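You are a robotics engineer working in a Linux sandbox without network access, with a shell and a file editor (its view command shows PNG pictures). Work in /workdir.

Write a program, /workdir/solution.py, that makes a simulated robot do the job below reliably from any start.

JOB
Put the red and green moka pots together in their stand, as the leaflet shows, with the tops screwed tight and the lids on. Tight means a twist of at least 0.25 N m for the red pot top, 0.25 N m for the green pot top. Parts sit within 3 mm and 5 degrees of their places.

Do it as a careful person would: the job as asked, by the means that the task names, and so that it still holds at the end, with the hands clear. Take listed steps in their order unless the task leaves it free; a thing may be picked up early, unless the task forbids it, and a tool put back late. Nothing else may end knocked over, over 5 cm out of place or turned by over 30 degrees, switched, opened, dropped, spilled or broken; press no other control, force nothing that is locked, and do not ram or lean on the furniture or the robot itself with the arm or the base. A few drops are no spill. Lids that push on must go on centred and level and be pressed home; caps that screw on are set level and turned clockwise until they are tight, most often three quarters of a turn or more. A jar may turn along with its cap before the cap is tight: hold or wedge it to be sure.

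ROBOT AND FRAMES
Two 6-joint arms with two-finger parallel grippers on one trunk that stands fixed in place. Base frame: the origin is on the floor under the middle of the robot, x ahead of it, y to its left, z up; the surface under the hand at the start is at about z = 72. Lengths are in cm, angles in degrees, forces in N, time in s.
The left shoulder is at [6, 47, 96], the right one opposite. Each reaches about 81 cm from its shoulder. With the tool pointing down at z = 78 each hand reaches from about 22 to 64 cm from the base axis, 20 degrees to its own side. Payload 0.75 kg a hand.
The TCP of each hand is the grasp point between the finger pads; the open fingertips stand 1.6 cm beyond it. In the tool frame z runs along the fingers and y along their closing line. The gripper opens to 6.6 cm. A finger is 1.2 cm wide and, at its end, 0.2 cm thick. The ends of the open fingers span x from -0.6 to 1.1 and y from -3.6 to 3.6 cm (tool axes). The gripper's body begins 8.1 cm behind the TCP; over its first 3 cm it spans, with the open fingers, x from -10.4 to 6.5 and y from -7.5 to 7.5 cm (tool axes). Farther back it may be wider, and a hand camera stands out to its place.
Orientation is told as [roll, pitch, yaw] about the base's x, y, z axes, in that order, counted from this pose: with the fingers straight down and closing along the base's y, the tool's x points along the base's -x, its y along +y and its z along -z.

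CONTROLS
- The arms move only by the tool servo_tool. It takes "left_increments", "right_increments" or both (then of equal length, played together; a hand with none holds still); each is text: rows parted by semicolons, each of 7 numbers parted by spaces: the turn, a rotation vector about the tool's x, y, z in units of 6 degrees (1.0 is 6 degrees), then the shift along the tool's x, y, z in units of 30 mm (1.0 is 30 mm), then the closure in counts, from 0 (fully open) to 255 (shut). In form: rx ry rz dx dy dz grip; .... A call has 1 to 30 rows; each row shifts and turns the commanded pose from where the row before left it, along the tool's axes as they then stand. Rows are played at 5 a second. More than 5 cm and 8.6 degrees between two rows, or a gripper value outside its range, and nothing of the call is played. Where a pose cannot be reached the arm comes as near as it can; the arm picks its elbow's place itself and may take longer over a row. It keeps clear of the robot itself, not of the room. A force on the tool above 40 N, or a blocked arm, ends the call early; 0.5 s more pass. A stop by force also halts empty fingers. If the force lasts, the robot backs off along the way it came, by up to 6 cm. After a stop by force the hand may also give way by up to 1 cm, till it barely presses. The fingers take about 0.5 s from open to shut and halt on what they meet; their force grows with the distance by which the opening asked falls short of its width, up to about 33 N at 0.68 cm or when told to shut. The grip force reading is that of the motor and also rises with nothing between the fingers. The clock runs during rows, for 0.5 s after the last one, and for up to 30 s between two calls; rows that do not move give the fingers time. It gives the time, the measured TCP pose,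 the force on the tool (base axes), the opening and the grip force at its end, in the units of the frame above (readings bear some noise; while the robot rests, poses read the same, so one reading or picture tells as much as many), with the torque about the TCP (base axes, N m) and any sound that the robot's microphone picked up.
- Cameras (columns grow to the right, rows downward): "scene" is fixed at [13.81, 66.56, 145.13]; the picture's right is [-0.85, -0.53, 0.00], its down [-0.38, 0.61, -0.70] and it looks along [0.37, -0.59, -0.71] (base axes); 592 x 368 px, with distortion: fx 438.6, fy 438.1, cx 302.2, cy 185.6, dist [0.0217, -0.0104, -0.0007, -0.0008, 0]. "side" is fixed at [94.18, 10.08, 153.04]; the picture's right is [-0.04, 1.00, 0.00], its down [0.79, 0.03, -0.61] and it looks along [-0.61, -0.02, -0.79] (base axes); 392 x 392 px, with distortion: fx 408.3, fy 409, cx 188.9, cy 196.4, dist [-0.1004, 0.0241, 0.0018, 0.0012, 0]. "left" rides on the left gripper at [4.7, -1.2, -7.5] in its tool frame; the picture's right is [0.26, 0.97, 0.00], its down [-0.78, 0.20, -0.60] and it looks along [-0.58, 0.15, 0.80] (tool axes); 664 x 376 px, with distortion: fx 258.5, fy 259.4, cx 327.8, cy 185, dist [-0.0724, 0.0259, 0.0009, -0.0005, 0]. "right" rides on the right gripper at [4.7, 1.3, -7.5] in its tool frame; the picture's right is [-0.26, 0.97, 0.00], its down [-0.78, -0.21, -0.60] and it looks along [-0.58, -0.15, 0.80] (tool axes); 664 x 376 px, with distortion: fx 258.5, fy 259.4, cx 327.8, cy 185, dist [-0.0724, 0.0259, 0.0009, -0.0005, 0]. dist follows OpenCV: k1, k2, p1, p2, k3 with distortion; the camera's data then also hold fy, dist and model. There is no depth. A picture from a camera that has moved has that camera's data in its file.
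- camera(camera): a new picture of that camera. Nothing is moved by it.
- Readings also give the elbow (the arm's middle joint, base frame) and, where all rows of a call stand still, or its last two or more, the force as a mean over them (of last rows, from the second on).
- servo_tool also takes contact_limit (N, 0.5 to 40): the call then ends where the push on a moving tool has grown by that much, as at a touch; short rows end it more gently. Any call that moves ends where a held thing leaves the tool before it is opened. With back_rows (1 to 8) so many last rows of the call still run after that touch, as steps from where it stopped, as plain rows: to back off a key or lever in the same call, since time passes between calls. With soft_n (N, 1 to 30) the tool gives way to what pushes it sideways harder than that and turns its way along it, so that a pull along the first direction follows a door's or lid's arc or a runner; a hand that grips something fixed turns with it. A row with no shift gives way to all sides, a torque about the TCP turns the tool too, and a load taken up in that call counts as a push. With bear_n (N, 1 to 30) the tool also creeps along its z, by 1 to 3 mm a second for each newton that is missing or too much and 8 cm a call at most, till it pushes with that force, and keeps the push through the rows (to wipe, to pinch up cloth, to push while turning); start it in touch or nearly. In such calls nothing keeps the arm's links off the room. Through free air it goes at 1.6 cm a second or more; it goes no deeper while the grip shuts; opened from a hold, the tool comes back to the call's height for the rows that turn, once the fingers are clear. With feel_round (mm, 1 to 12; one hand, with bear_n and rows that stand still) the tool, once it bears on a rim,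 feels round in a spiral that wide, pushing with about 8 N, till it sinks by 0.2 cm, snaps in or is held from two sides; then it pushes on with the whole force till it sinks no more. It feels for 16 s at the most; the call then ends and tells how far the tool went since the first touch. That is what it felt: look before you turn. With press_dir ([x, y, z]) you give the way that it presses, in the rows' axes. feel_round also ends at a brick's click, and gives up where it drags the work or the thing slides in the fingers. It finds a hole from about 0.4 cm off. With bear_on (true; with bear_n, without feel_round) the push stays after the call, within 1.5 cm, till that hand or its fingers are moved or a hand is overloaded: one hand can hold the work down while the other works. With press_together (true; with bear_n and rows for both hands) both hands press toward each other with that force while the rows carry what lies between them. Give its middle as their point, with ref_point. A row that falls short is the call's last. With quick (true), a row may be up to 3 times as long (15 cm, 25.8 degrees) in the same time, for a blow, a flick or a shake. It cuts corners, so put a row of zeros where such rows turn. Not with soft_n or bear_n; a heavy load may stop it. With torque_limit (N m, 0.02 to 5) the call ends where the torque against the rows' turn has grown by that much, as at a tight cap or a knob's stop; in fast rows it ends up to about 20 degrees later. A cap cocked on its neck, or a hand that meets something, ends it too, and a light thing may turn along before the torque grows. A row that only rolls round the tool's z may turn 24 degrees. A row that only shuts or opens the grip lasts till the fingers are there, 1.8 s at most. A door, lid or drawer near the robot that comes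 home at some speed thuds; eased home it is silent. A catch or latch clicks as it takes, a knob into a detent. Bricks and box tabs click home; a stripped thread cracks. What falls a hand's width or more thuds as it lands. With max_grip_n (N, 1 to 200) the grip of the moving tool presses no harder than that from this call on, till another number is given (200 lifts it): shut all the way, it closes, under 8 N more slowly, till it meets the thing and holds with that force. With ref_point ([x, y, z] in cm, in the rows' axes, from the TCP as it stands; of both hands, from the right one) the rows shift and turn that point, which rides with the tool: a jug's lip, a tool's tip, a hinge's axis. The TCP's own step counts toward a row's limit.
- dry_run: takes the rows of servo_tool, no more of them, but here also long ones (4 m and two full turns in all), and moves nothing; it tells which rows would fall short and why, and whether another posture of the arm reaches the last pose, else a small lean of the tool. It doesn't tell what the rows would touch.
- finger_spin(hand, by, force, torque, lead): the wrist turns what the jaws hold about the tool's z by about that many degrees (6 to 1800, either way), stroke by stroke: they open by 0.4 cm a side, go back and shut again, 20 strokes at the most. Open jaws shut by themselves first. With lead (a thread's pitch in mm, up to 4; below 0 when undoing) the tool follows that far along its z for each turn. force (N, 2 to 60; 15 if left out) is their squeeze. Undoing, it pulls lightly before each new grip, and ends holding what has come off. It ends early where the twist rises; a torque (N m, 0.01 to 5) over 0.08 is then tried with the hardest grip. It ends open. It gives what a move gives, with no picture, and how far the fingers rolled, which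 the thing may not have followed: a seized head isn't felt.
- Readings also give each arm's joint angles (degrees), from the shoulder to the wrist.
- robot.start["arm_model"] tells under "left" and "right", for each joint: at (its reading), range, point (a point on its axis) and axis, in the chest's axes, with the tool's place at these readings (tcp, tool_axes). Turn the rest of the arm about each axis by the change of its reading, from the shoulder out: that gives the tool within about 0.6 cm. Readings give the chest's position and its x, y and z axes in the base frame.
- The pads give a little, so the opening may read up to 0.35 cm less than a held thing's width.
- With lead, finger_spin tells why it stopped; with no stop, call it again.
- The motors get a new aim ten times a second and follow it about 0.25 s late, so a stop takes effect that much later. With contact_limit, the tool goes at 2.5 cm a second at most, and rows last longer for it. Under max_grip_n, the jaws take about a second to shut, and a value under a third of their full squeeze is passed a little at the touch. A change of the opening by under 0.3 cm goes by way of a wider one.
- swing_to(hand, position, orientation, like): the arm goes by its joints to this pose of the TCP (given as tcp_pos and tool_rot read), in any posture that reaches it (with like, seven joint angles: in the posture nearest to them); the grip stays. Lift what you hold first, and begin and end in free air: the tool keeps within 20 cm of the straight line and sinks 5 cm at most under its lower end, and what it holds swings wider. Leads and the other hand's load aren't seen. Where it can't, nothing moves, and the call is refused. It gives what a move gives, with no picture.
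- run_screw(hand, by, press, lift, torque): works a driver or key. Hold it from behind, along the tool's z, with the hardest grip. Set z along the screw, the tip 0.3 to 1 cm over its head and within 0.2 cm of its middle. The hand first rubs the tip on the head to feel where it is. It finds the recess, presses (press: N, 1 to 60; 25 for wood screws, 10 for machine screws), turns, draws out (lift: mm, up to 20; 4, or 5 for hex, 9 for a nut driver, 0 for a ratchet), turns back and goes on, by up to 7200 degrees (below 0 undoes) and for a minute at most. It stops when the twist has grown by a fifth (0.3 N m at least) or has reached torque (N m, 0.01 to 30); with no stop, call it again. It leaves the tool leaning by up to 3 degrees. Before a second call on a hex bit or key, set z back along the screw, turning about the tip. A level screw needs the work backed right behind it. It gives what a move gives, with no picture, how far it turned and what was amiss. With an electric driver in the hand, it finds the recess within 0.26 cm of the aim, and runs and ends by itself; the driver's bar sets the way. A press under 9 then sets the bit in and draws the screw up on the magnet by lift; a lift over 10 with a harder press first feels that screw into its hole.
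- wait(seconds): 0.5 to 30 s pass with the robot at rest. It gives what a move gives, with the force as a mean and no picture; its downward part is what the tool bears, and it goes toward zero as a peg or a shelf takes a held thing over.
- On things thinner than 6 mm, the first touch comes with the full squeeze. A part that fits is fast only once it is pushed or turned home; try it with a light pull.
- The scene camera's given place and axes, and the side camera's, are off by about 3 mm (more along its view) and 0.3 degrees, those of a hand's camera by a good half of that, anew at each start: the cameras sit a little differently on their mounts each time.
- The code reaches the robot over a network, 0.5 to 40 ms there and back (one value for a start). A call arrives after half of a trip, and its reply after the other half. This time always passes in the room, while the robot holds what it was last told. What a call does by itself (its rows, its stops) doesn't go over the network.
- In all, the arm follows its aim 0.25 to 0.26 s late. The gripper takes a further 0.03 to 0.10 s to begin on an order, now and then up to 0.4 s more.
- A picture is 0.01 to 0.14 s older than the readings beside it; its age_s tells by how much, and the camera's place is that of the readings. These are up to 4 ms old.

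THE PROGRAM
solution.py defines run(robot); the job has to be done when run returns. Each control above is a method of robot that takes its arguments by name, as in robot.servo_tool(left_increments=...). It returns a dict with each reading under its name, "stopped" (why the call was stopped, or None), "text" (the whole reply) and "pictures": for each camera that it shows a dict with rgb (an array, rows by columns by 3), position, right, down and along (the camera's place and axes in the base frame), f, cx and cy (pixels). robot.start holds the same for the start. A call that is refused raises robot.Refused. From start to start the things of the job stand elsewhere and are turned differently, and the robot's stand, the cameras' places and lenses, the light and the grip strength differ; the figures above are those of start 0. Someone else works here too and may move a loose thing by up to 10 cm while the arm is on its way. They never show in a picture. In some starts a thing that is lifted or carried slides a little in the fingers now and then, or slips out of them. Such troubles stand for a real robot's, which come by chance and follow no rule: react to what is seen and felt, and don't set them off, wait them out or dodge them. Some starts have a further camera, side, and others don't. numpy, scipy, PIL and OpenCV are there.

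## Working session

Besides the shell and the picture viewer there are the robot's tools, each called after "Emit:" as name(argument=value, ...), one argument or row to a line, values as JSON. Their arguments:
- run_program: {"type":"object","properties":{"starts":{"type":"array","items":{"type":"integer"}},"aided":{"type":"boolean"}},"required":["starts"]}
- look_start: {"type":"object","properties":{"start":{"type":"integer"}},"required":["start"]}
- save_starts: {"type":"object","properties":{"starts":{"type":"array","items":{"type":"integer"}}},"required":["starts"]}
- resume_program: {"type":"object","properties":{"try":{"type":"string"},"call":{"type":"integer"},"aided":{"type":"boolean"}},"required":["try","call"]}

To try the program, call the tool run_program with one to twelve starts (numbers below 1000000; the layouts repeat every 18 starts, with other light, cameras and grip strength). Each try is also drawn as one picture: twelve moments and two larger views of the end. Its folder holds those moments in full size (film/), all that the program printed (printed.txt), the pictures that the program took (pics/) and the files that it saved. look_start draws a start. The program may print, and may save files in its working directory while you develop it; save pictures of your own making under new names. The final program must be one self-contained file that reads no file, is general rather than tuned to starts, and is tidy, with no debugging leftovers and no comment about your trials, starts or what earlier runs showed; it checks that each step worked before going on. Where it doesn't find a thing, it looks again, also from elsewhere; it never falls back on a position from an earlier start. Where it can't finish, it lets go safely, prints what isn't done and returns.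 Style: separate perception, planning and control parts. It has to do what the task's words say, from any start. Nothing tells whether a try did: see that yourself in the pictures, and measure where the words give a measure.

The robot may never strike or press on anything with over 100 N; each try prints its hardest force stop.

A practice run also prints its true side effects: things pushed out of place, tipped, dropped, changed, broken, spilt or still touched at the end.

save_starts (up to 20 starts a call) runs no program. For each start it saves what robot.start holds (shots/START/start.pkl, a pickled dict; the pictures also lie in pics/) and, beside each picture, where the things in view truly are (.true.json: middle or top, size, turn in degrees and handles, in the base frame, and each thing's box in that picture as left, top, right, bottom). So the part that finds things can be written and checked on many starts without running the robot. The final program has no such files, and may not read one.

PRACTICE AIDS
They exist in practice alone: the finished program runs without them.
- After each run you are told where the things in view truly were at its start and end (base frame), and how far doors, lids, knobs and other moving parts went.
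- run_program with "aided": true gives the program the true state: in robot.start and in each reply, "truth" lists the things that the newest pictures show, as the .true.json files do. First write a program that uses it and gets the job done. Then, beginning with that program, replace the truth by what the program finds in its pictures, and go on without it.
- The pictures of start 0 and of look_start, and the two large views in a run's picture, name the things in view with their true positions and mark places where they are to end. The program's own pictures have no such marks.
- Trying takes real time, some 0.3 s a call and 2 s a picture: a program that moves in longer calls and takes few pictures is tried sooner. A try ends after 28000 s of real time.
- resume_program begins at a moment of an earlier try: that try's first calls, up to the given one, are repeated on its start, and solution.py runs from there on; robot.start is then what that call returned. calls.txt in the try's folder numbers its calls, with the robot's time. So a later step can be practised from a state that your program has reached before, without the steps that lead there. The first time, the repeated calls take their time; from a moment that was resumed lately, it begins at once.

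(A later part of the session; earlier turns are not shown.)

```bash
cd /workdir; grep -n -A3 -B3 "SETBACK" runs/028_start76/log.txt | cut -c1-230 | head -40; echo ------79; grep -n "pick large plate" runs/028_start79/log.txt; awk '/pick large plate/{f=1} f' runs/028_start79/log.txt | grep -vE "grasp|rise|settle" | cut -c1-220 | head -70
```

```text
75-== step at call 270 t 442 real 819
76-pick large gasket left lean 0 yaw -54->-40 cost 0.0 spot None
77-  [40 #272] step/pick large gasket [28.47 16.7  73.21] d [-0.04  0.46 -0.05] tilt [ 0.4 -0.1] sup 0.36 seen 1.00 NONE | true [29.8  8.5 73.2] off [-1.33  8.2   0.01] t0 y-139.0
78:!! SETBACK 1 the large gasket isn't where it was | lost large gasket
79-== step at call 281 t 470 real 844
80-pick large gasket left lean 0 yaw -54->-40 cost 0.0 spot None
81-  [46 #283] step/pick large gasket [28.47 16.43 73.24] d [ 0.07 -0.   -0.02] tilt [ 0.2 -0. ] sup 0.35 seen 1.00 NONE | true [29.8  8.5 73.2] off [-1.33  7.93  0.04] t0 y-139.0
82:!! SETBACK 2 the large gasket isn't where it was | lost large gasket
83-== step at call 292 t 500 real 869
84-pick large gasket left lean 0 yaw -54->-40 cost 0.0 spot None
85-  [52 #294] step/pick large gasket [28.46 16.46 73.23] d [ 0.02  0.1  -0.02] tilt [ 0.1 -0.1] sup 0.33 seen 1.00 NONE | true [29.2  3.6 73.2] off [-0.74 12.86  0.03] t0 y-139.0
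86:!! SETBACK 3 the large gasket isn't where it was | lost large gasket
87-== step at call 303 t 530 real 897
88-pick large gasket left lean 0 yaw -54->-40 cost 0.0 spot None
89-  [58 #305] step/pick large gasket [28.62 16.23 73.2 ] d [ 0.2  -0.19 -0.05] tilt [ 0.  -0.3] sup 0.35 seen 1.00 NONE | true [29.2  3.6 73.2] off [-0.58 12.63  0.  ] t0 y-139.0
90:!! SETBACK 4 the large gasket isn't where it was | lost large gasket
91-== step at call 314 t 563 real 927
92-pick large gasket left lean 0 yaw -54->-40 cost 0.0 spot None
93-  [64 #316] step/pick large gasket [28.7  16.19 73.17] d [ 0.25 -0.16 -0.08] tilt [ 0.1 -0.2] sup 0.38 seen 1.00 NONE | true [29.2  3.6 73.2] off [-0.5  12.59 -0.03] t0 y-139.0
94:!! SETBACK 5 the large gasket isn't where it was | lost large gasket
95-== step at call 325 t 597 real 959
96-pick large gasket left lean 0 yaw -54->-40 cost 0.0 spot None
97-  [70 #327] step/pick large gasket [28.46 16.41 73.21] d [ 0.04  0.01 -0.05] tilt [ 0.3 -0.1] sup 0.34 seen 1.00 NONE | true [29.2  3.6 73.2] off [-0.74 12.81  0.01] t0 y-139.0
98:!! SETBACK 6 the large gasket isn't where it was | lost large gasket
99-== step at call 336 t 632 real 995
100-pick large gasket left lean 0 yaw -54->-40 cost 0.0 spot None
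101-  [76 #338] step/pick large gasket [28.54 16.23 73.25] d [ 0.11 -0.12 -0.  ] tilt [-0.2 -0.1] sup 0.32 seen 1.00 NONE | true [29.2  3.6 73.2] off [-0.66 12.63  0.05] t0 y-139.0
------79
121:pick large plate left lean 0 yaw -27->-41 cost 2.4 spot None
122:  [50 #396] step/pick large plate [55.38 21.41 73.84] d [ 0.01  0.03 -0.05] tilt [ 0.  -0.3] sup 0.95 seen 0.91  | true [55.9 21.1 73.9] off [-0.52  0.31 -0.06] t0 y-90.0
140:pick large plate left lean 0 yaw -41->-41 cost 0.0 spot None
141:  [54 #437] step/pick large plate [42.44 15.13 81.56] d [0.01 0.03 0.01] tilt [-1.  -0.8] sup 0.97 seen 0.89  | true [43.1 14.9 81.2] off [-0.66  0.23  0.36] t1 y-99.0
pick large plate left lean 0 yaw -27->-41 cost 2.4 spot None
  [50 #396] step/pick large plate [55.38 21.41 73.84] d [ 0.01  0.03 -0.05] tilt [ 0.  -0.3] sup 0.95 seen 0.91  | true [55.9 21.1 73.9] off [-0.52  0.31 -0.06] t0 y-90.0
  sink left -0.01 7 [ 0.07 -0.01] p [55.36 21.39 75.83] F [-14.5, 6.8, 3.0] M [0.16, 0.17, -0.01] w 2.64 0.1
  grip (0.0, 18) p [55.57 21.29 75.78] F [-9.1, 4.9, 1.2] M [-0.1, -0.23, -0.01] w 1.08 18.4 
  [51 #406] measure_hold/measure_hold large plate [55.51 21.32 73.81] d [ 0.13 -0.09 -0.03] tilt [-0.3 -0.3] sup 0.94 seen 0.51  | true [56.  21.1 73.9] off [-0.49  0.22 -0.09] t0 y-89.0
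== step at call 410 t 701 real 1111
  [52 #412] measure_hold/measure_hold large plate [41.86  9.55 83.54] d [-0.04  0.03 -0.18] tilt [-0.5  0.1] sup 0.74 seen 0.54  | true [42.3  9.3 83.5] off [-0.44  0.25  0.04] t0 y-99.0
  [52 #412] line_up/measure_base large gasket [42.4  15.04 80.62] d [ 0.02 -0.03  0.04] tilt [-0. -0.] sup 0.64 seen 1.00  | true [42.9 14.8 80.6] off [-0.5   0.24  0.02] t0 y94.0
  sink left 0.59 10 [-0.05 -0.02] p [42.56 14.99 83.33] F [-3.2, 1.7, 11.0] M [0.18, 0.28, -0.02] w 1.08 18.4
  grip (2.68,) p [42.73 15.12 83.48] F [-5.2, 4.4, -0.1] M [-0.09, -0.03, -0.01] w 2.66 0.0 
  [53 #435] put_in_place/let_go large plate [42.43 15.1  81.55] d [-0.02  0.04  0.36] tilt [-1.  -0.7] sup 0.97 seen 0.87  | true [43.1 14.9 81.2] off [-0.67  0.2   0.35] t1 y-99.0
!! SETBACK 1 the large plate doesn't sit right | lost None
== step at call 435 t 741 real 1170
pick large plate left lean 0 yaw -41->-41 cost 0.0 spot None
  [54 #437] step/pick large plate [42.44 15.13 81.56] d [0.01 0.03 0.01] tilt [-1.  -0.8] sup 0.97 seen 0.89  | true [43.1 14.9 81.2] off [-0.66  0.23  0.36] t1 y-99.0
  sink left -0.10 6 [-0.01 -0.09] p [42.47 15.18 83.46] F [2.4, -2.4, 3.3] M [0.12, 0.22, 0.03] w 2.6 0.0
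  grip (0.0, 18) p [42.38 15.3  83.19] F [-2.7, 2.5, 2.4] M [-0.06, 0.06, 0.0] w 1.1 15.7 
  [55 #447] measure_hold/measure_hold large plate [42.4  15.12 81.42] d [-0.04 -0.01 -0.14] tilt [-0.8 -0.5] sup 0.88 seen 0.47  | true [43.1 14.9 81.2] off [-0.7   0.22  0.22] t0 y-99.0
== step at call 451 t 767 real 1207
  [56 #453] measure_hold/measure_hold large plate [41.78  9.53 83.28] d [ 0.19 -0.04 -0.26] tilt [ 0.  -0.5] sup 0.91 seen 0.46  | true [42.3  9.3 83.3] off [-0.52  0.23 -0.02] t0 y-99.0
  [56 #453] line_up/measure_base large gasket [42.29 14.66 80.66] d [-0.11 -0.38  0.08] tilt [-0. -0.] sup 0.37 seen 1.00 NONE | true [43.1 14.4 80.4] off [-0.81  0.26  0.26] t9 y103.0
  [57 #455] measure_hold/measure_hold large plate [47.01 20.05 83.29] d [-0.03  0.07 -0.04] tilt [ 0.2 -0.3] sup 0.69 seen 0.46  | true [47.5 19.8 83.3] off [-0.49  0.25 -0.01] t1 y-99.0
  [57 #455] line_up/measure_base large gasket [42.58 14.71 80.58] d [ 0.18 -0.33 -0.01] tilt [ 0.1 -0. ] sup 0.58 seen 0.96  | true [43.1 14.4 80.4] off [-0.52  0.31  0.18] t9 y103.0
  sink left 0.85 8 [-0.03  0.04] p [42.43 14.85 83.5 ] F [-1.0, 0.1, 7.5] M [0.23, 0.2, -0.04] w 1.1 16.8
  grip (2.7,) p [42.5  15.02 83.54] F [-5.5, 4.1, -0.4] M [-0.2, -0.14, 0.0] w 2.7 0.0 
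  [58 #475] put_in_place/let_go large plate [42.7  14.77 81.29] d [0.09 0.09 0.1 ] tilt [-0.6 -1.1] sup 0.89 seen 0.87  | true [43.1 14.6 81.1] off [-0.4   0.17  0.19] t7 y-99.0
== step at call 475 t 805 real 1261
pick small plate right lean 18 yaw 49->54 cost 4.3 spot None
  [59 #478] step/pick small plate [55.43 -6.71 73.81] d [-0.14 -0.04 -0.1 ] tilt [-0.1  0.5] sup 0.98 seen 1.00  | true [55.9 -6.9 73.9] off [-0.47  0.19 -0.09] t0 y-90.0
  sink left -0.06 7 [ 0.09 -0.  ] p [55.11 -6.96 75.89] F [-13.8, -10.7, 2.8] M [0.16, -0.11, -0.01] w 2.59 0.1
  grip (0.0, 18) p [55.19 -7.03 75.88] F [-9.6, -6.8, 2.7] M [-0.01, -0.05, 0.01] w 1.07 17.1 
  [60 #490] measure_hold/measure_hold small plate [55.47 -6.72 73.84] d [ 0.04 -0.01  0.02] tilt [-0.6  0.8] sup 0.81 seen 0.53  | true [56.  -6.9 73.9] off [-0.53  0.18 -0.06] t0 y-90.0
== step at call 494 t 846 real 1303
  [61 #496] measure_hold/measure_hold small plate [46.19 -0.25 81.58] d [-0.03  0.04 -0.01] tilt [0.5 1.3] sup 0.84 seen 0.53  | true [46.7 -0.4 81.6] off [-0.51  0.15 -0.02] t1 y-86.0
  [61 #496] line_up/measure_base small gasket [42.23  2.99 79.71] d [-0.1  -0.08 -0.07] tilt [0.  0.1] sup 0.76 seen 1.00  | true [42.8  2.9 79.8] off [-0.57  0.09 -0.09] t0 y166.0
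  sink left 0.54 15 [-0.12 -0.13] p [42.15  2.7  82.37] F [-0.8, 1.0, 8.7] M [-0.21, 0.11, 0.02] w 1.08 18.0
  grip (2.68,) p [42.17  2.77 82.27] F [1.6, 0.4, 0.6] M [-0.02, 0.07, 0.0] w 2.66 0.1 
  [62 #532] put_in_place/let_go small plate [42.18  2.82 80.72] d [-0.18 -0.3   0.33] tilt [-0.6 -0.2] sup 0.90 seen 1.00  | true [42.9  2.8 80.4] off [-0.72  0.02  0.32] t0 y-79.0
== step at call 532 t 911 real 1404
pick large top left lean 0 yaw -57->-41 cost 0.2 spot None
  [63 #535] step/pick large top [54.98 31.78 73.21] d [-0.   -0.03  0.02] tilt [0.  0.2] sup 0.84 seen 1.00  | true [55.6 31.5 73.2] off [-0.63  0.26  0.01] t0 y108.0
  sink left -0.05 10 [-0.04  0.  ] p [55.05 31.75 79.76] F [2.6, -0.7, 4.5] M [0.11, 0.18, -0.02] w 6.57 0.0
  grip (0.0, 30) p [55.03 31.78 79.69] F [7.8, -1.8, 10.0] M [0.09, 0.34, -0.07] w 6.01 32.5 
  [64 #550] measure_hold/measure_hold large top [55.05 31.81 73.19] d [ 0.07  0.04 -0.02] tilt [-0.3  0.1] sup 0.69 seen 0.69  | true [55.6 31.5 73.2] off [-0.56  0.29 -0.01] t0 y108.0
== step at call 555 t 956 real 1451
  [65 #557] measure_hold/measure_hold large top [47.31 19.69 84.39] d [-0.08 -0.01 -0.01] tilt [0.  0.1] sup 0.75 seen 0.68  | true [47.9 19.4 84.3] off [-0.6   0.26  0.09] t0 y124.0
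  [65 #557] line_up/measure_base large plate [42.57 14.6  81.18] d [-0.12 -0.17 -0.01] tilt [-0. -0.] sup 0.63 seen 1.00  | true [43.1 14.6 81.1] off [-0.53 -0.    0.08] t7 y-99.0
  sink left 0.99 12 [-0.17  0.03] p [42.83 14.53 86.93] F [7.7, -5.4, 7.6] M [0.35, 0.0, -0.01] w 6.0 32.4
  grip (6.6,) p [42.93 14.63 87.07] F [-5.4, 3.6, 0.7] M [-0.02, 0.04, -0.01] w 6.62 0.1 
  [66 #584] put_in_place/let_go large top [42.41 14.95 80.1 ] d [-0.33  0.38  0.06] tilt [-0.1  0.4] sup 0.80 seen 1.00  | true [43.  14.8 80. ] off [-0.58  0.14  0.1 ] t0 y125.0
!! SETBACK 1 the large top doesn't sit right | lost None
== step at call 584 t 1007 real 1527
pick large top left lean 0 yaw -51->-42 cost 0.0 spot None
  [67 #586] step/pick large top [42.42 14.99 80.09] d [ 0.02  0.04 -0.01] tilt [-0.   0.3] sup 0.83 seen 1.00  | true [43.  14.8 80. ] off [-0.56  0.18  0.09] t0 y125.0
  sink left -0.04 19 [-0.    0.01] p [42.43 14.99 86.65] F [1.4, -1.0, 4.2] M [0.14, 0.16, -0.01] w 6.62 0.0
  grip (0.0, 30) p [42.39 15.08 86.59] F [-0.9, -0.5, 5.3] M [0.22, 0.03, -0.03] w 6.08 32.9 
  [68 #611] measure_hold/measure_hold large top [42.38 15.02 80.07] d [-0.05  0.03 -0.02] tilt [-0.1  0.4] sup 0.70 seen 0.69  | true [42.9 14.8 80. ] off [-0.51  0.21  0.07] t0 y125.0
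== step at call 616 t 1064 real 1595
  [69 #618] measure_hold/measure_hold large top [46.91 19.38 84.33] d [ 0.13 -0.11  0.03] tilt [-0.7  0.7] sup 0.67 seen 0.69  | true [47.4 19.2 84.2] off [-0.48  0.23  0.13] t2 y134.0
  [69 #618] line_up/measure_base large plate [42.51 14.72 81.19] d [-0.06  0.12 -0.  ] tilt [0. 0.] sup 0.19 seen 1.00 NONE | true [47.5 19.1 85.4] off [-4.99 -4.38 -4.21] t2 y-89.0
  [70 #620] measure_hold/measure_hold large top [40.78  8.07 84.12] d [-0.06 -0.   -0.01] tilt [-0.8  0.3] sup 0.70 seen 0.69  | true [41.3  7.8 84. ] off [-0.49  0.24  0.12] t1 y135.0
  [70 #620] line_up/measure_base large plate [41.73 14.12 81.18] d [-0.84 -0.48 -0.  ] tilt [0. 0.] sup 0.20 seen 1.00 NONE | true [41.3  7.8 85.2] off [ 0.43  6.32 -4.02] t1 y-88.0
!! SETBACK 2 the large plate isn't where it was | lost stand
== step at call 651 t 1165 real 1777
  [87 #653] measure_hold/measure_hold large top [49.95 28.91 78.59] d [ 0.02  0.01 -0.03] tilt [-0.7  0.6] sup 0.76 seen 0.70  | true [50.6 28.7 78.5] off [-0.61  0.21  0.09] t1 y154.0
  sink left 3.26 1 [ 0.12 -0.23] p [49.79 29.54 82.38] F [-2.4, 1.2, 13.6] M [0.12, 0.18, -0.05] w 5.77 28.9
  grip (6.6,) p [49.82 29.49 82.39] F [0.0, -0.4, 0.8] M [0.12, 0.08, -0.01] w 6.6 0.1 
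  [88 #677] put_aside/let_go large top [50.42 29.65 75.93] d [0.73 0.09 0.08] tilt [ 0.1 -0.5] sup 0.20 seen 1.00 NONE | true [50.6 29.3 78.5] off [-0.15  0.35 -2.57] t0 y146.0
!! SETBACK 1 the large top didn't stay where it was put | lost large top
```

```bash
cd /workdir; F() { grep -vE "grasp|rise|settle|^==" | sed -E 's/ M \[[^]]*\]//; s/measure_hold\/measure_hold/hold/; s/put_in_place\///; s/line_up\///; s/step\///' | cut -c1-200; }; echo 78; head -8 runs/028_start78/log.txt | F;  awk '/pick small gasket/{f=1} f' runs/028_start78/log.txt | F | grep -vE "grip|hold" | head -90
```

```text
78
drag [-3.  -2.5  0. ]
  [22 #49] check_stand/measure_stand stand [43.3   7.21 73.13] d [-0.01  0.02 -0.  ] tilt [ 0. -0.] sup 0.86 seen 0.52  | true [43.2  7.6 73.2] off [ 0.1  -0.39 -0.07] t0 y-90.0
  sink left 0.02 5 [ 0.03 -0.15] p [43.33 17.14 76.51] F [-1.0, 0.1, 3.4] w 2.91 0.0
  grip (0.0, 20) p [43.27 17.15 76.37] F [-2.7, 1.7, 3.9] w 1.37 20.2 
  grip (2.97,) p [40.39 14.84 76.45] F [-1.0, 0.1, -0.2] w 2.99 0.0 
pick small gasket left lean 9 yaw -97->-57 cost 1.8 spot None
  [48 #396] pick small gasket [53.92 32.4  73.17] d [0.02 0.   0.03] tilt [-0.4 -0.3] sup 0.83 seen 1.00  | true [53.6 32.9 73.2] off [ 0.32 -0.5  -0.03] t0 y151.0
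  sink left -0.05 5 [ 0.04 -0.03] p [53.9  32.6  74.98] F [-5.9, 2.5, 6.1] w 6.0 0.0
  [50 #410] measure_base small funnel [38.9  -2.94 75.65] d [ 0.05 -0.01  0.02] tilt [ 0. -0.] sup 0.87 seen 1.00  | true [38.8 -2.5 75.7] off [ 0.1  -0.44 -0.05] t0 y-132.0
  sink left 0.90 14 [0.   0.02] p [38.85 -2.84 81.75] F [-9.2, 12.5, 7.8] w 4.49 15.7
  [51 #441] let_go small gasket [38.93 -3.02 79.8 ] d [ 0.03 -0.06  0.07] tilt [ 2.6 -3.9] sup 0.72 seen 1.00  | true [38.8 -2.6 79.7] off [ 0.13 -0.42  0.1 ] t5 y-170.0
!! SETBACK 1 the small gasket doesn't sit right | lost None
pick small gasket right lean 0 yaw 53->53 cost 0.0 spot None
  [52 #444] pick small gasket [38.82 -2.89 79.88] d [-0.11  0.13  0.08] tilt [ 2.9 -4.1] sup 0.76 seen 1.00  | true [38.8 -2.6 79.7] off [ 0.02 -0.29  0.18] t5 y-170.0
  sink left 0.00 7 [ 0.05 -0.04] p [38.82 -2.84 81.67] F [2.1, 3.2, 3.5] w 5.94 0.1
  [54 #460] measure_base small funnel [38.7  -2.98 75.66] d [-0.2  -0.04  0.02] tilt [ 0. -0.] sup 0.54 seen 0.68  | true [38.7 -2.6 75.7] off [-0.   -0.38 -0.04] t0 y-133.0
  sink left 0.74 4 [-0.12 -0.15] p [38.64 -2.74 81.38] F [7.5, 10.2, 9.6] w 4.49 19.1
  [55 #480] let_go small gasket [38.8  -2.88 79.78] d [-0.02 -0.04  0.04] tilt [0.2 0.4] sup 0.74 seen 1.00  | true [38.8 -2.5 79.8] off [ 0.   -0.38 -0.02] t0 y-170.0
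pick large plate left lean 0 yaw -28->-49 cost 2.3 spot None
  [56 #483] pick large plate [54.48 21.12 73.84] d [ 0.03  0.04 -0.01] tilt [-0.2 -0. ] sup 0.79 seen 0.89  | true [54.2 21.6 73.9] off [ 0.28 -0.48 -0.06] t0 y-90.0
  sink left -0.12 6 [0.19 0.04] p [54.34 21.05 75.72] F [-12.5, 8.1, 2.3] w 2.58 0.2
  [58 #497] measure_base large gasket [38.51  9.02 80.54] d [0.03 0.   0.  ] tilt [0. 0.] sup 0.65 seen 1.00  | true [38.3  9.4 80.6] off [ 0.21 -0.38 -0.06] t0 y74.0
  sink left 0.56 10 [-0.05  0.02] p [38.51  9.07 82.99] F [0.1, 2.0, 8.3] w 1.07 18.1
  [59 #517] let_go large plate [38.41  9.12 81.52] d [-0.15  0.11  0.38] tilt [-0.5 -0.6] sup 0.96 seen 0.87  | true [38.3  9.5 81.2] off [ 0.11 -0.38  0.32] t0 y-109.0
!! SETBACK 1 the large plate doesn't sit right | lost None
pick large plate left lean 0 yaw -49->-49 cost 0.0 spot None
  [60 #519] pick large plate [38.41  9.1  81.56] d [-0.   -0.02  0.04] tilt [-0.7 -0.8] sup 0.87 seen 0.87  | true [38.3  9.5 81.2] off [ 0.11 -0.4   0.36] t0 y-109.0
  sink left 0.05 6 [0. 0.] p [38.42  9.05 83.61] F [2.1, -1.9, 4.6] w 2.52 0.1
  [62 #534] measure_base large gasket [38.45  8.99 80.52] d [-0.05 -0.03 -0.01] tilt [0. 0.] sup 0.65 seen 1.00  | true [38.3  9.4 80.6] off [ 0.15 -0.41 -0.08] t0 y75.0
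  sink left 0.56 14 [-0.01 -0.02] p [38.41  9.13 83.44] F [1.3, -0.9, 8.8] w 1.11 16.2
  [63 #559] let_go large plate [38.37  9.15 81.49] d [-0.09  0.15  0.35] tilt [-1.  0.] sup 0.94 seen 0.89  | true [38.3  9.5 81.2] off [ 0.07 -0.35  0.29] t0 y-109.0
!! SETBACK 2 the large plate doesn't sit right | lost None
pick large plate left lean 0 yaw -49->-50 cost 0.0 spot None
  [64 #561] pick large plate [38.38  9.15 81.51] d [ 0.02 -0.    0.03] tilt [-1.1 -0.2] sup 0.98 seen 0.86  | true [38.3  9.5 81.2] off [ 0.08 -0.35  0.31] t0 y-109.0
  sink left 0.00 5 [0.01 0.03] p [38.39  9.09 83.52] F [1.6, -1.5, 3.9] w 2.62 0.0
  [66 #575] measure_base large gasket [38.47  9.09 80.53] d [ 0.02  0.1  -0.  ] tilt [0. 0.] sup 0.67 seen 1.00  | true [38.3  9.5 80.6] off [ 0.17 -0.41 -0.07] t0 y74.0
  sink left 0.55 12 [-0.11  0.09] p [38.52  9.13 83.41] F [2.9, -3.3, 11.0] w 1.09 15.9
  [67 #598] let_go large plate [38.46  9.07 81.51] d [-0.11  0.06  0.38] tilt [-1.  -0.4] sup 0.93 seen 0.87  | true [38.4  9.5 81.2] off [ 0.06 -0.43  0.31] t0 y-109.0
!! SETBACK 3 the large plate doesn't sit right | lost None
pick large plate left lean 0 yaw -49->-49 cost 0.0 spot None
  [68 #600] pick large plate [38.46  9.1  81.54] d [0.   0.03 0.02] tilt [-1.1 -0.5] sup 0.93 seen 0.86  | true [38.4  9.5 81.2] off [ 0.06 -0.4   0.34] t0 y-109.0
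  sink left -0.04 5 [-0.03 -0.  ] p [38.51  9.05 83.5 ] F [1.0, -2.1, 3.4] w 2.55 0.0
  [70 #615] measure_base large gasket [38.51  8.98 80.53] d [ 0.04 -0.11 -0.  ] tilt [0. 0.] sup 0.62 seen 1.00  | true [38.3  9.4 80.6] off [ 0.21 -0.42 -0.07] t0 y75.0
  sink left 0.59 12 [-0.09  0.09] p [38.47  9.06 83.38] F [-1.5, 2.7, 10.5] w 1.08 16.3
  [71 #637] let_go large plate [38.45  8.98 81.26] d [-0.15  0.09  0.12] tilt [0.4 1.4] sup 0.80 seen 0.86  | true [38.4  9.4 81.2] off [ 0.05 -0.42  0.06] t0 y-108.0
pick small plate right lean 15 yaw 40->53 cost 3.8 spot None
  [72 #640] pick small plate [54.22 -6.91 73.79] d [-0.   -0.01 -0.06] tilt [0.1 0.3] sup 0.88 seen 0.88  | true [54.2 -6.4 73.9] off [ 0.02 -0.51 -0.11] t0 y-90.0
  sink left -0.06 7 [-0.03 -0.07] p [54.02 -7.04 75.86] F [-12.5, -9.6, 4.1] w 2.54 0.0
  [74 #658] measure_base small gasket [38.8  -2.89 79.73] d [-0.01 -0.02 -0.  ] tilt [-0.   0.1] sup 0.75 seen 0.96  | true [38.8 -2.5 79.8] off [-0.   -0.39 -0.07] t0 y-170.0
  sink left 0.54 10 [-0.09 -0.1 ] p [38.65 -2.9  82.36] F [1.0, 2.1, 7.6] w 1.07 15.9
  [75 #688] let_go small plate [38.82 -2.93 80.3 ] d [-0.07 -0.15 -0.04] tilt [-0.6 -0. ] sup 0.84 seen 1.00  | true [38.8 -2.6 80.4] off [ 0.02 -0.33 -0.1 ] t0 y-85.0
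pick large top left lean 0 yaw -7->-50 cost 0.1 spot None
  [76 #691] pick large top [42.99 28.21 73.2 ] d [0.03 0.04 0.04] tilt [-0.2 -0. ] sup 0.85 seen 1.00  | true [42.7 28.6 73.2] off [ 0.29 -0.39  0.  ] t0 y180.0
  sink left 0.01 12 [0.04 0.01] p [42.97 28.19 79.81] F [1.5, -1.7, 3.9] w 6.6 0.0
  [78 #714] measure_base large plate [38.48  8.94 81.16] d [ 0.04 -0.05  0.03] tilt [-0.  0.] sup 0.59 seen 1.00  | true [38.4  9.4 81.2] off [ 0.08 -0.46 -0.04] t0 y-108.0
  sink left 0.60 14 [-0.03 -0.04] p [38.51  9.   86.59] F [3.8, -4.1, 11.5] w 6.01 32.2
  [79 #749] let_go large top [38.44  8.96 79.98] d [-0.08 -0.02 -0.01] tilt [-0.   0.2] sup 0.78 seen 1.00  | true [38.3  9.5 80. ] off [ 0.13 -0.51 -0.02] t0 y138.0
  [80 #751] screw/look_at_top large top [38.41  8.98 79.99] d [-0.03 -0.01  0.  ] tilt [0.1 0. ] sup 0.81 seen 1.00  | true [38.3  9.5 80. ] off [ 0.1  -0.49 -0.01] t0 y138.0
  sink left -0.01 17 [ 0.03 -0.05] p [38.4   9.04 83.98] F [-2.5, 2.9, 2.4] w 6.61 0.0
  press 11.0 1 p [38.45  9.05 83.94] F [-1.9, 2.2, 15.5] w 5.87 32.3 tilt 0.1
  roll 328 did 327 {'torque_limit': 0.12} # 773 p [38.44  9.09 83.67] F [1.7, -2.7, 12.8] w 5.87 32.3 tilt 0.1 
  [81 #791] screw/look_at_top large top [38.44  9.   79.72] d [ 0.01  0.02 -0.27] tilt [0.  0.2] sup 0.85 seen 1.00  | true [38.3  9.5 79.8] off [ 0.12 -0.45 -0.08] t0 y171.0
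  sink left 0.04 17 [ 0.02 -0.02] p [38.42  9.05 83.76] F [0.0, 0.0, 3.9] w 6.59 0.0
  press 11.0 1 p [38.42  9.06 83.74] F [-1.6, 2.1, 14.5] w 5.78 32.1 tilt 0.2
  roll 236 did 224 {'torque_limit': 0.12} # 813 p [38.41  9.1  83.56] F [1.3, -2.0, 3.2] w 5.78 31.8 tilt 0.3 stopped in row 30 (left hand): the torque grew by the amount asked; the commanded pose is 
  [82 #831] screw/look_at_top large top [38.36  9.02 79.54] d [-0.08 -0.01 -0.18] tilt [0.1 0.1] sup 0.81 seen 1.00  | true [38.3  9.4 79.6] off [ 0.07 -0.42 -0.06] t0 y-52.0
  sink left 0.05 15 [-0.02  0.04] p [38.4   8.99 83.59] F [1.8, -2.2, 3.9] w 6.61 0.0
  press 11.0 1 p [38.44  9.   83.53] F [0.9, -1.4, 14.9] w 5.76 32.3 tilt 0.1
  roll 330 did 2 {'torque_limit': 0.12} # 851 p [38.46  9.   83.53] F [2.9, -1.2, 1.3] w 5.76 31.8 tilt 0.2 stopped in row 2 (left hand): the torque grew by the amount asked; the commanded pose is n
  press 20.0 4 p [38.47  9.03 83.4 ] F [-3.0, 3.1, 26.6] w 5.76 31.5 tilt 0.1
  roll 7 did 6 {'rest': 3} # 857 p [38.53  9.1  83.38] F [0.4, -11.7, 31.4] w 5.76 31.5 tilt 0.1 
  roll 7 did 7 {'rest': 3} # 858 p [38.57  9.13 83.38] F [-5.3, -4.8, 27.1] w 5.76 31.3 tilt 0.1 
  roll 7 did 7 {'rest': 3} # 859 p [38.61  9.19 83.39] F [-3.1, -6.2, 26.9] w 5.76 31.3 tilt 0.1 
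  roll 7 did 7 {'rest': 3} # 860 p [38.63  9.23 83.37] F [-2.0, -8.0, 29.3] w 5.76 31.4 tilt 0.2 
  roll 0 did 0 {} # 862 p [38.61  9.24 83.38] F [-0.9, 0.5, 2.8] w 5.76 31.4 tilt 0.2 
  [83 #879] screw/look_at_top large top [38.59  9.24 79.53] d [ 0.22  0.21 -0.01] tilt [0.1 0. ] sup 0.81 seen 1.00  | true [38.5  9.7 79.6] off [ 0.12 -0.48 -0.07] t0 y-80.0
pick small top right lean 0 yaw -2->53 cost 0.2 spot None
  [84 #882] pick small top [ 44.18 -17.34  73.22] d [ 0.03 -0.03  0.03] tilt [-0.1  0. ] sup 0.85 seen 1.00  | true [ 44.3 -16.9  73.2] off [-0.12 -0.47  0.02] t0 y179.0
  sink left 0.04 11 [-0.02 -0.08] p [ 44.24 -17.27  78.86] F [2.8, 2.5, 2.7] w 6.59 0.1
  [86 #903] measure_base small plate [38.79 -2.94 80.42] d [-0.02 -0.01  0.08] tilt [ 0. -0.] sup 0.67 seen 1.00  | true [38.8 -2.5 80.4] off [-0.01 -0.44  0.02] t0 y-86.0
  sink left 0.58 15 [-0.1  -0.15] p [38.87 -2.64 84.78] F [2.4, 3.0, 8.4] w 5.31 31.6
  [87 #937] let_go small top [38.84 -2.82 79.25] d [-0.04 -0.02  0.06] tilt [-0.   0.3] sup 0.90 seen 1.00  | true [38.9 -2.4 79.2] off [-0.02 -0.43  0.05] t0 y-126.0
  [88 #939] screw/look_at_top small top [38.84 -2.77 79.25] d [-0.01  0.02  0.07] tilt [0.1 0.2] sup 0.80 seen 1.00  | true [38.9 -2.4 79.2] off [-0.02 -0.37  0.05] t0 y-126.0
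  sink left -0.04 12 [0.09 0.03] p [38.76 -2.78 83.21] F [2.7, 4.2, 3.6] w 6.6 0.0
  press 11.0 2 p [38.68 -2.77 83.05] F [2.7, 4.2, 16.6] w 5.04 31.6 tilt 0.3
  roll 328 did -5 {'torque_limit': 0.12} # 957 p [38.7  -2.79 83.04] F [0.4, 1.9, 2.1] w 5.04 31.6 tilt 0.3 stopped in row 3 (right hand): the torque grew by the amount asked; the commanded pose is 
  press 20.0 3 p [38.68 -2.8  83.01] F [-8.4, -10.4, 21.6] w 5.04 31.4 tilt 0.3
  roll 7 did -6 {'rest': 3} # 962 p [38.63 -2.75 82.99] F [9.8, 0.8, 27.5] w 5.04 32.0 tilt 0.4 
  roll 7 did -1 {'rest': 3} # 963 p [38.55 -2.72 83.02] F [3.1, -7.6, 24.4] w 5.04 31.7 tilt 0.5 
  roll 7 did -1 {'rest': 3} # 964 p [38.5  -2.65 83.01] F [2.6, -7.8, 23.5] w 5.04 31.8 tilt 0.5 
  roll 7 did -0 {'rest': 3} # 965 p [38.4  -2.58 83.  ] F [9.6, -2.1, 28.4] w 5.04 30.9 tilt 0.5 
  roll 7 did -0 {'rest': 3} # 966 p [38.37 -2.56 83.  ] F [7.9, -4.0, 26.4] w 5.04 31.2 tilt 0.5 
  roll 7 did -0 {'rest': 3} # 967 p [38.31 -2.51 83.02] F [14.0, 2.6, 29.1] w 5.04 31.6 tilt 0.9 
  roll 7 did -0 {'rest': 3} # 968 p [38.26 -2.48 83.03] F [1.8, -14.7, 23.3] w 5.04 31.8 tilt 1.1 
  roll 7 did -0 {'rest': 3} # 970 p [38.3  -2.26 83.05] F [-3.6, -26.1, 26.0] w 5.04 31.4 tilt 1.5 
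```

```bash
cd /workdir; ls; cat build.sh; wc -l src/*
```

```text
build.sh
exp
mont.py
pics
runs
shots
solution.py
src
src_0700
start0
v
#!/bin/bash
cd /workdir
CORE=$(ls src/*.py | sort -V | tr '\n' ' ')
case "$1" in
 core) cat $(cat src/ORDER) exp/dbg.py "${@:2}" > solution.py;;
 final) cat $(cat src/ORDER) > solution.py;;
esac
python3 -c "import ast;ast.parse(open('solution.py').read())"
    1 src/ORDER
   63 src/a2_things.py
  178 src/a_geometry.py
  215 src/b_view.py
  171 src/c_calib.py
  256 src/d_detect.py
  400 src/p_plan.py
  234 src/x_arm.py
  441 src/y_job.py
 1959 total
```

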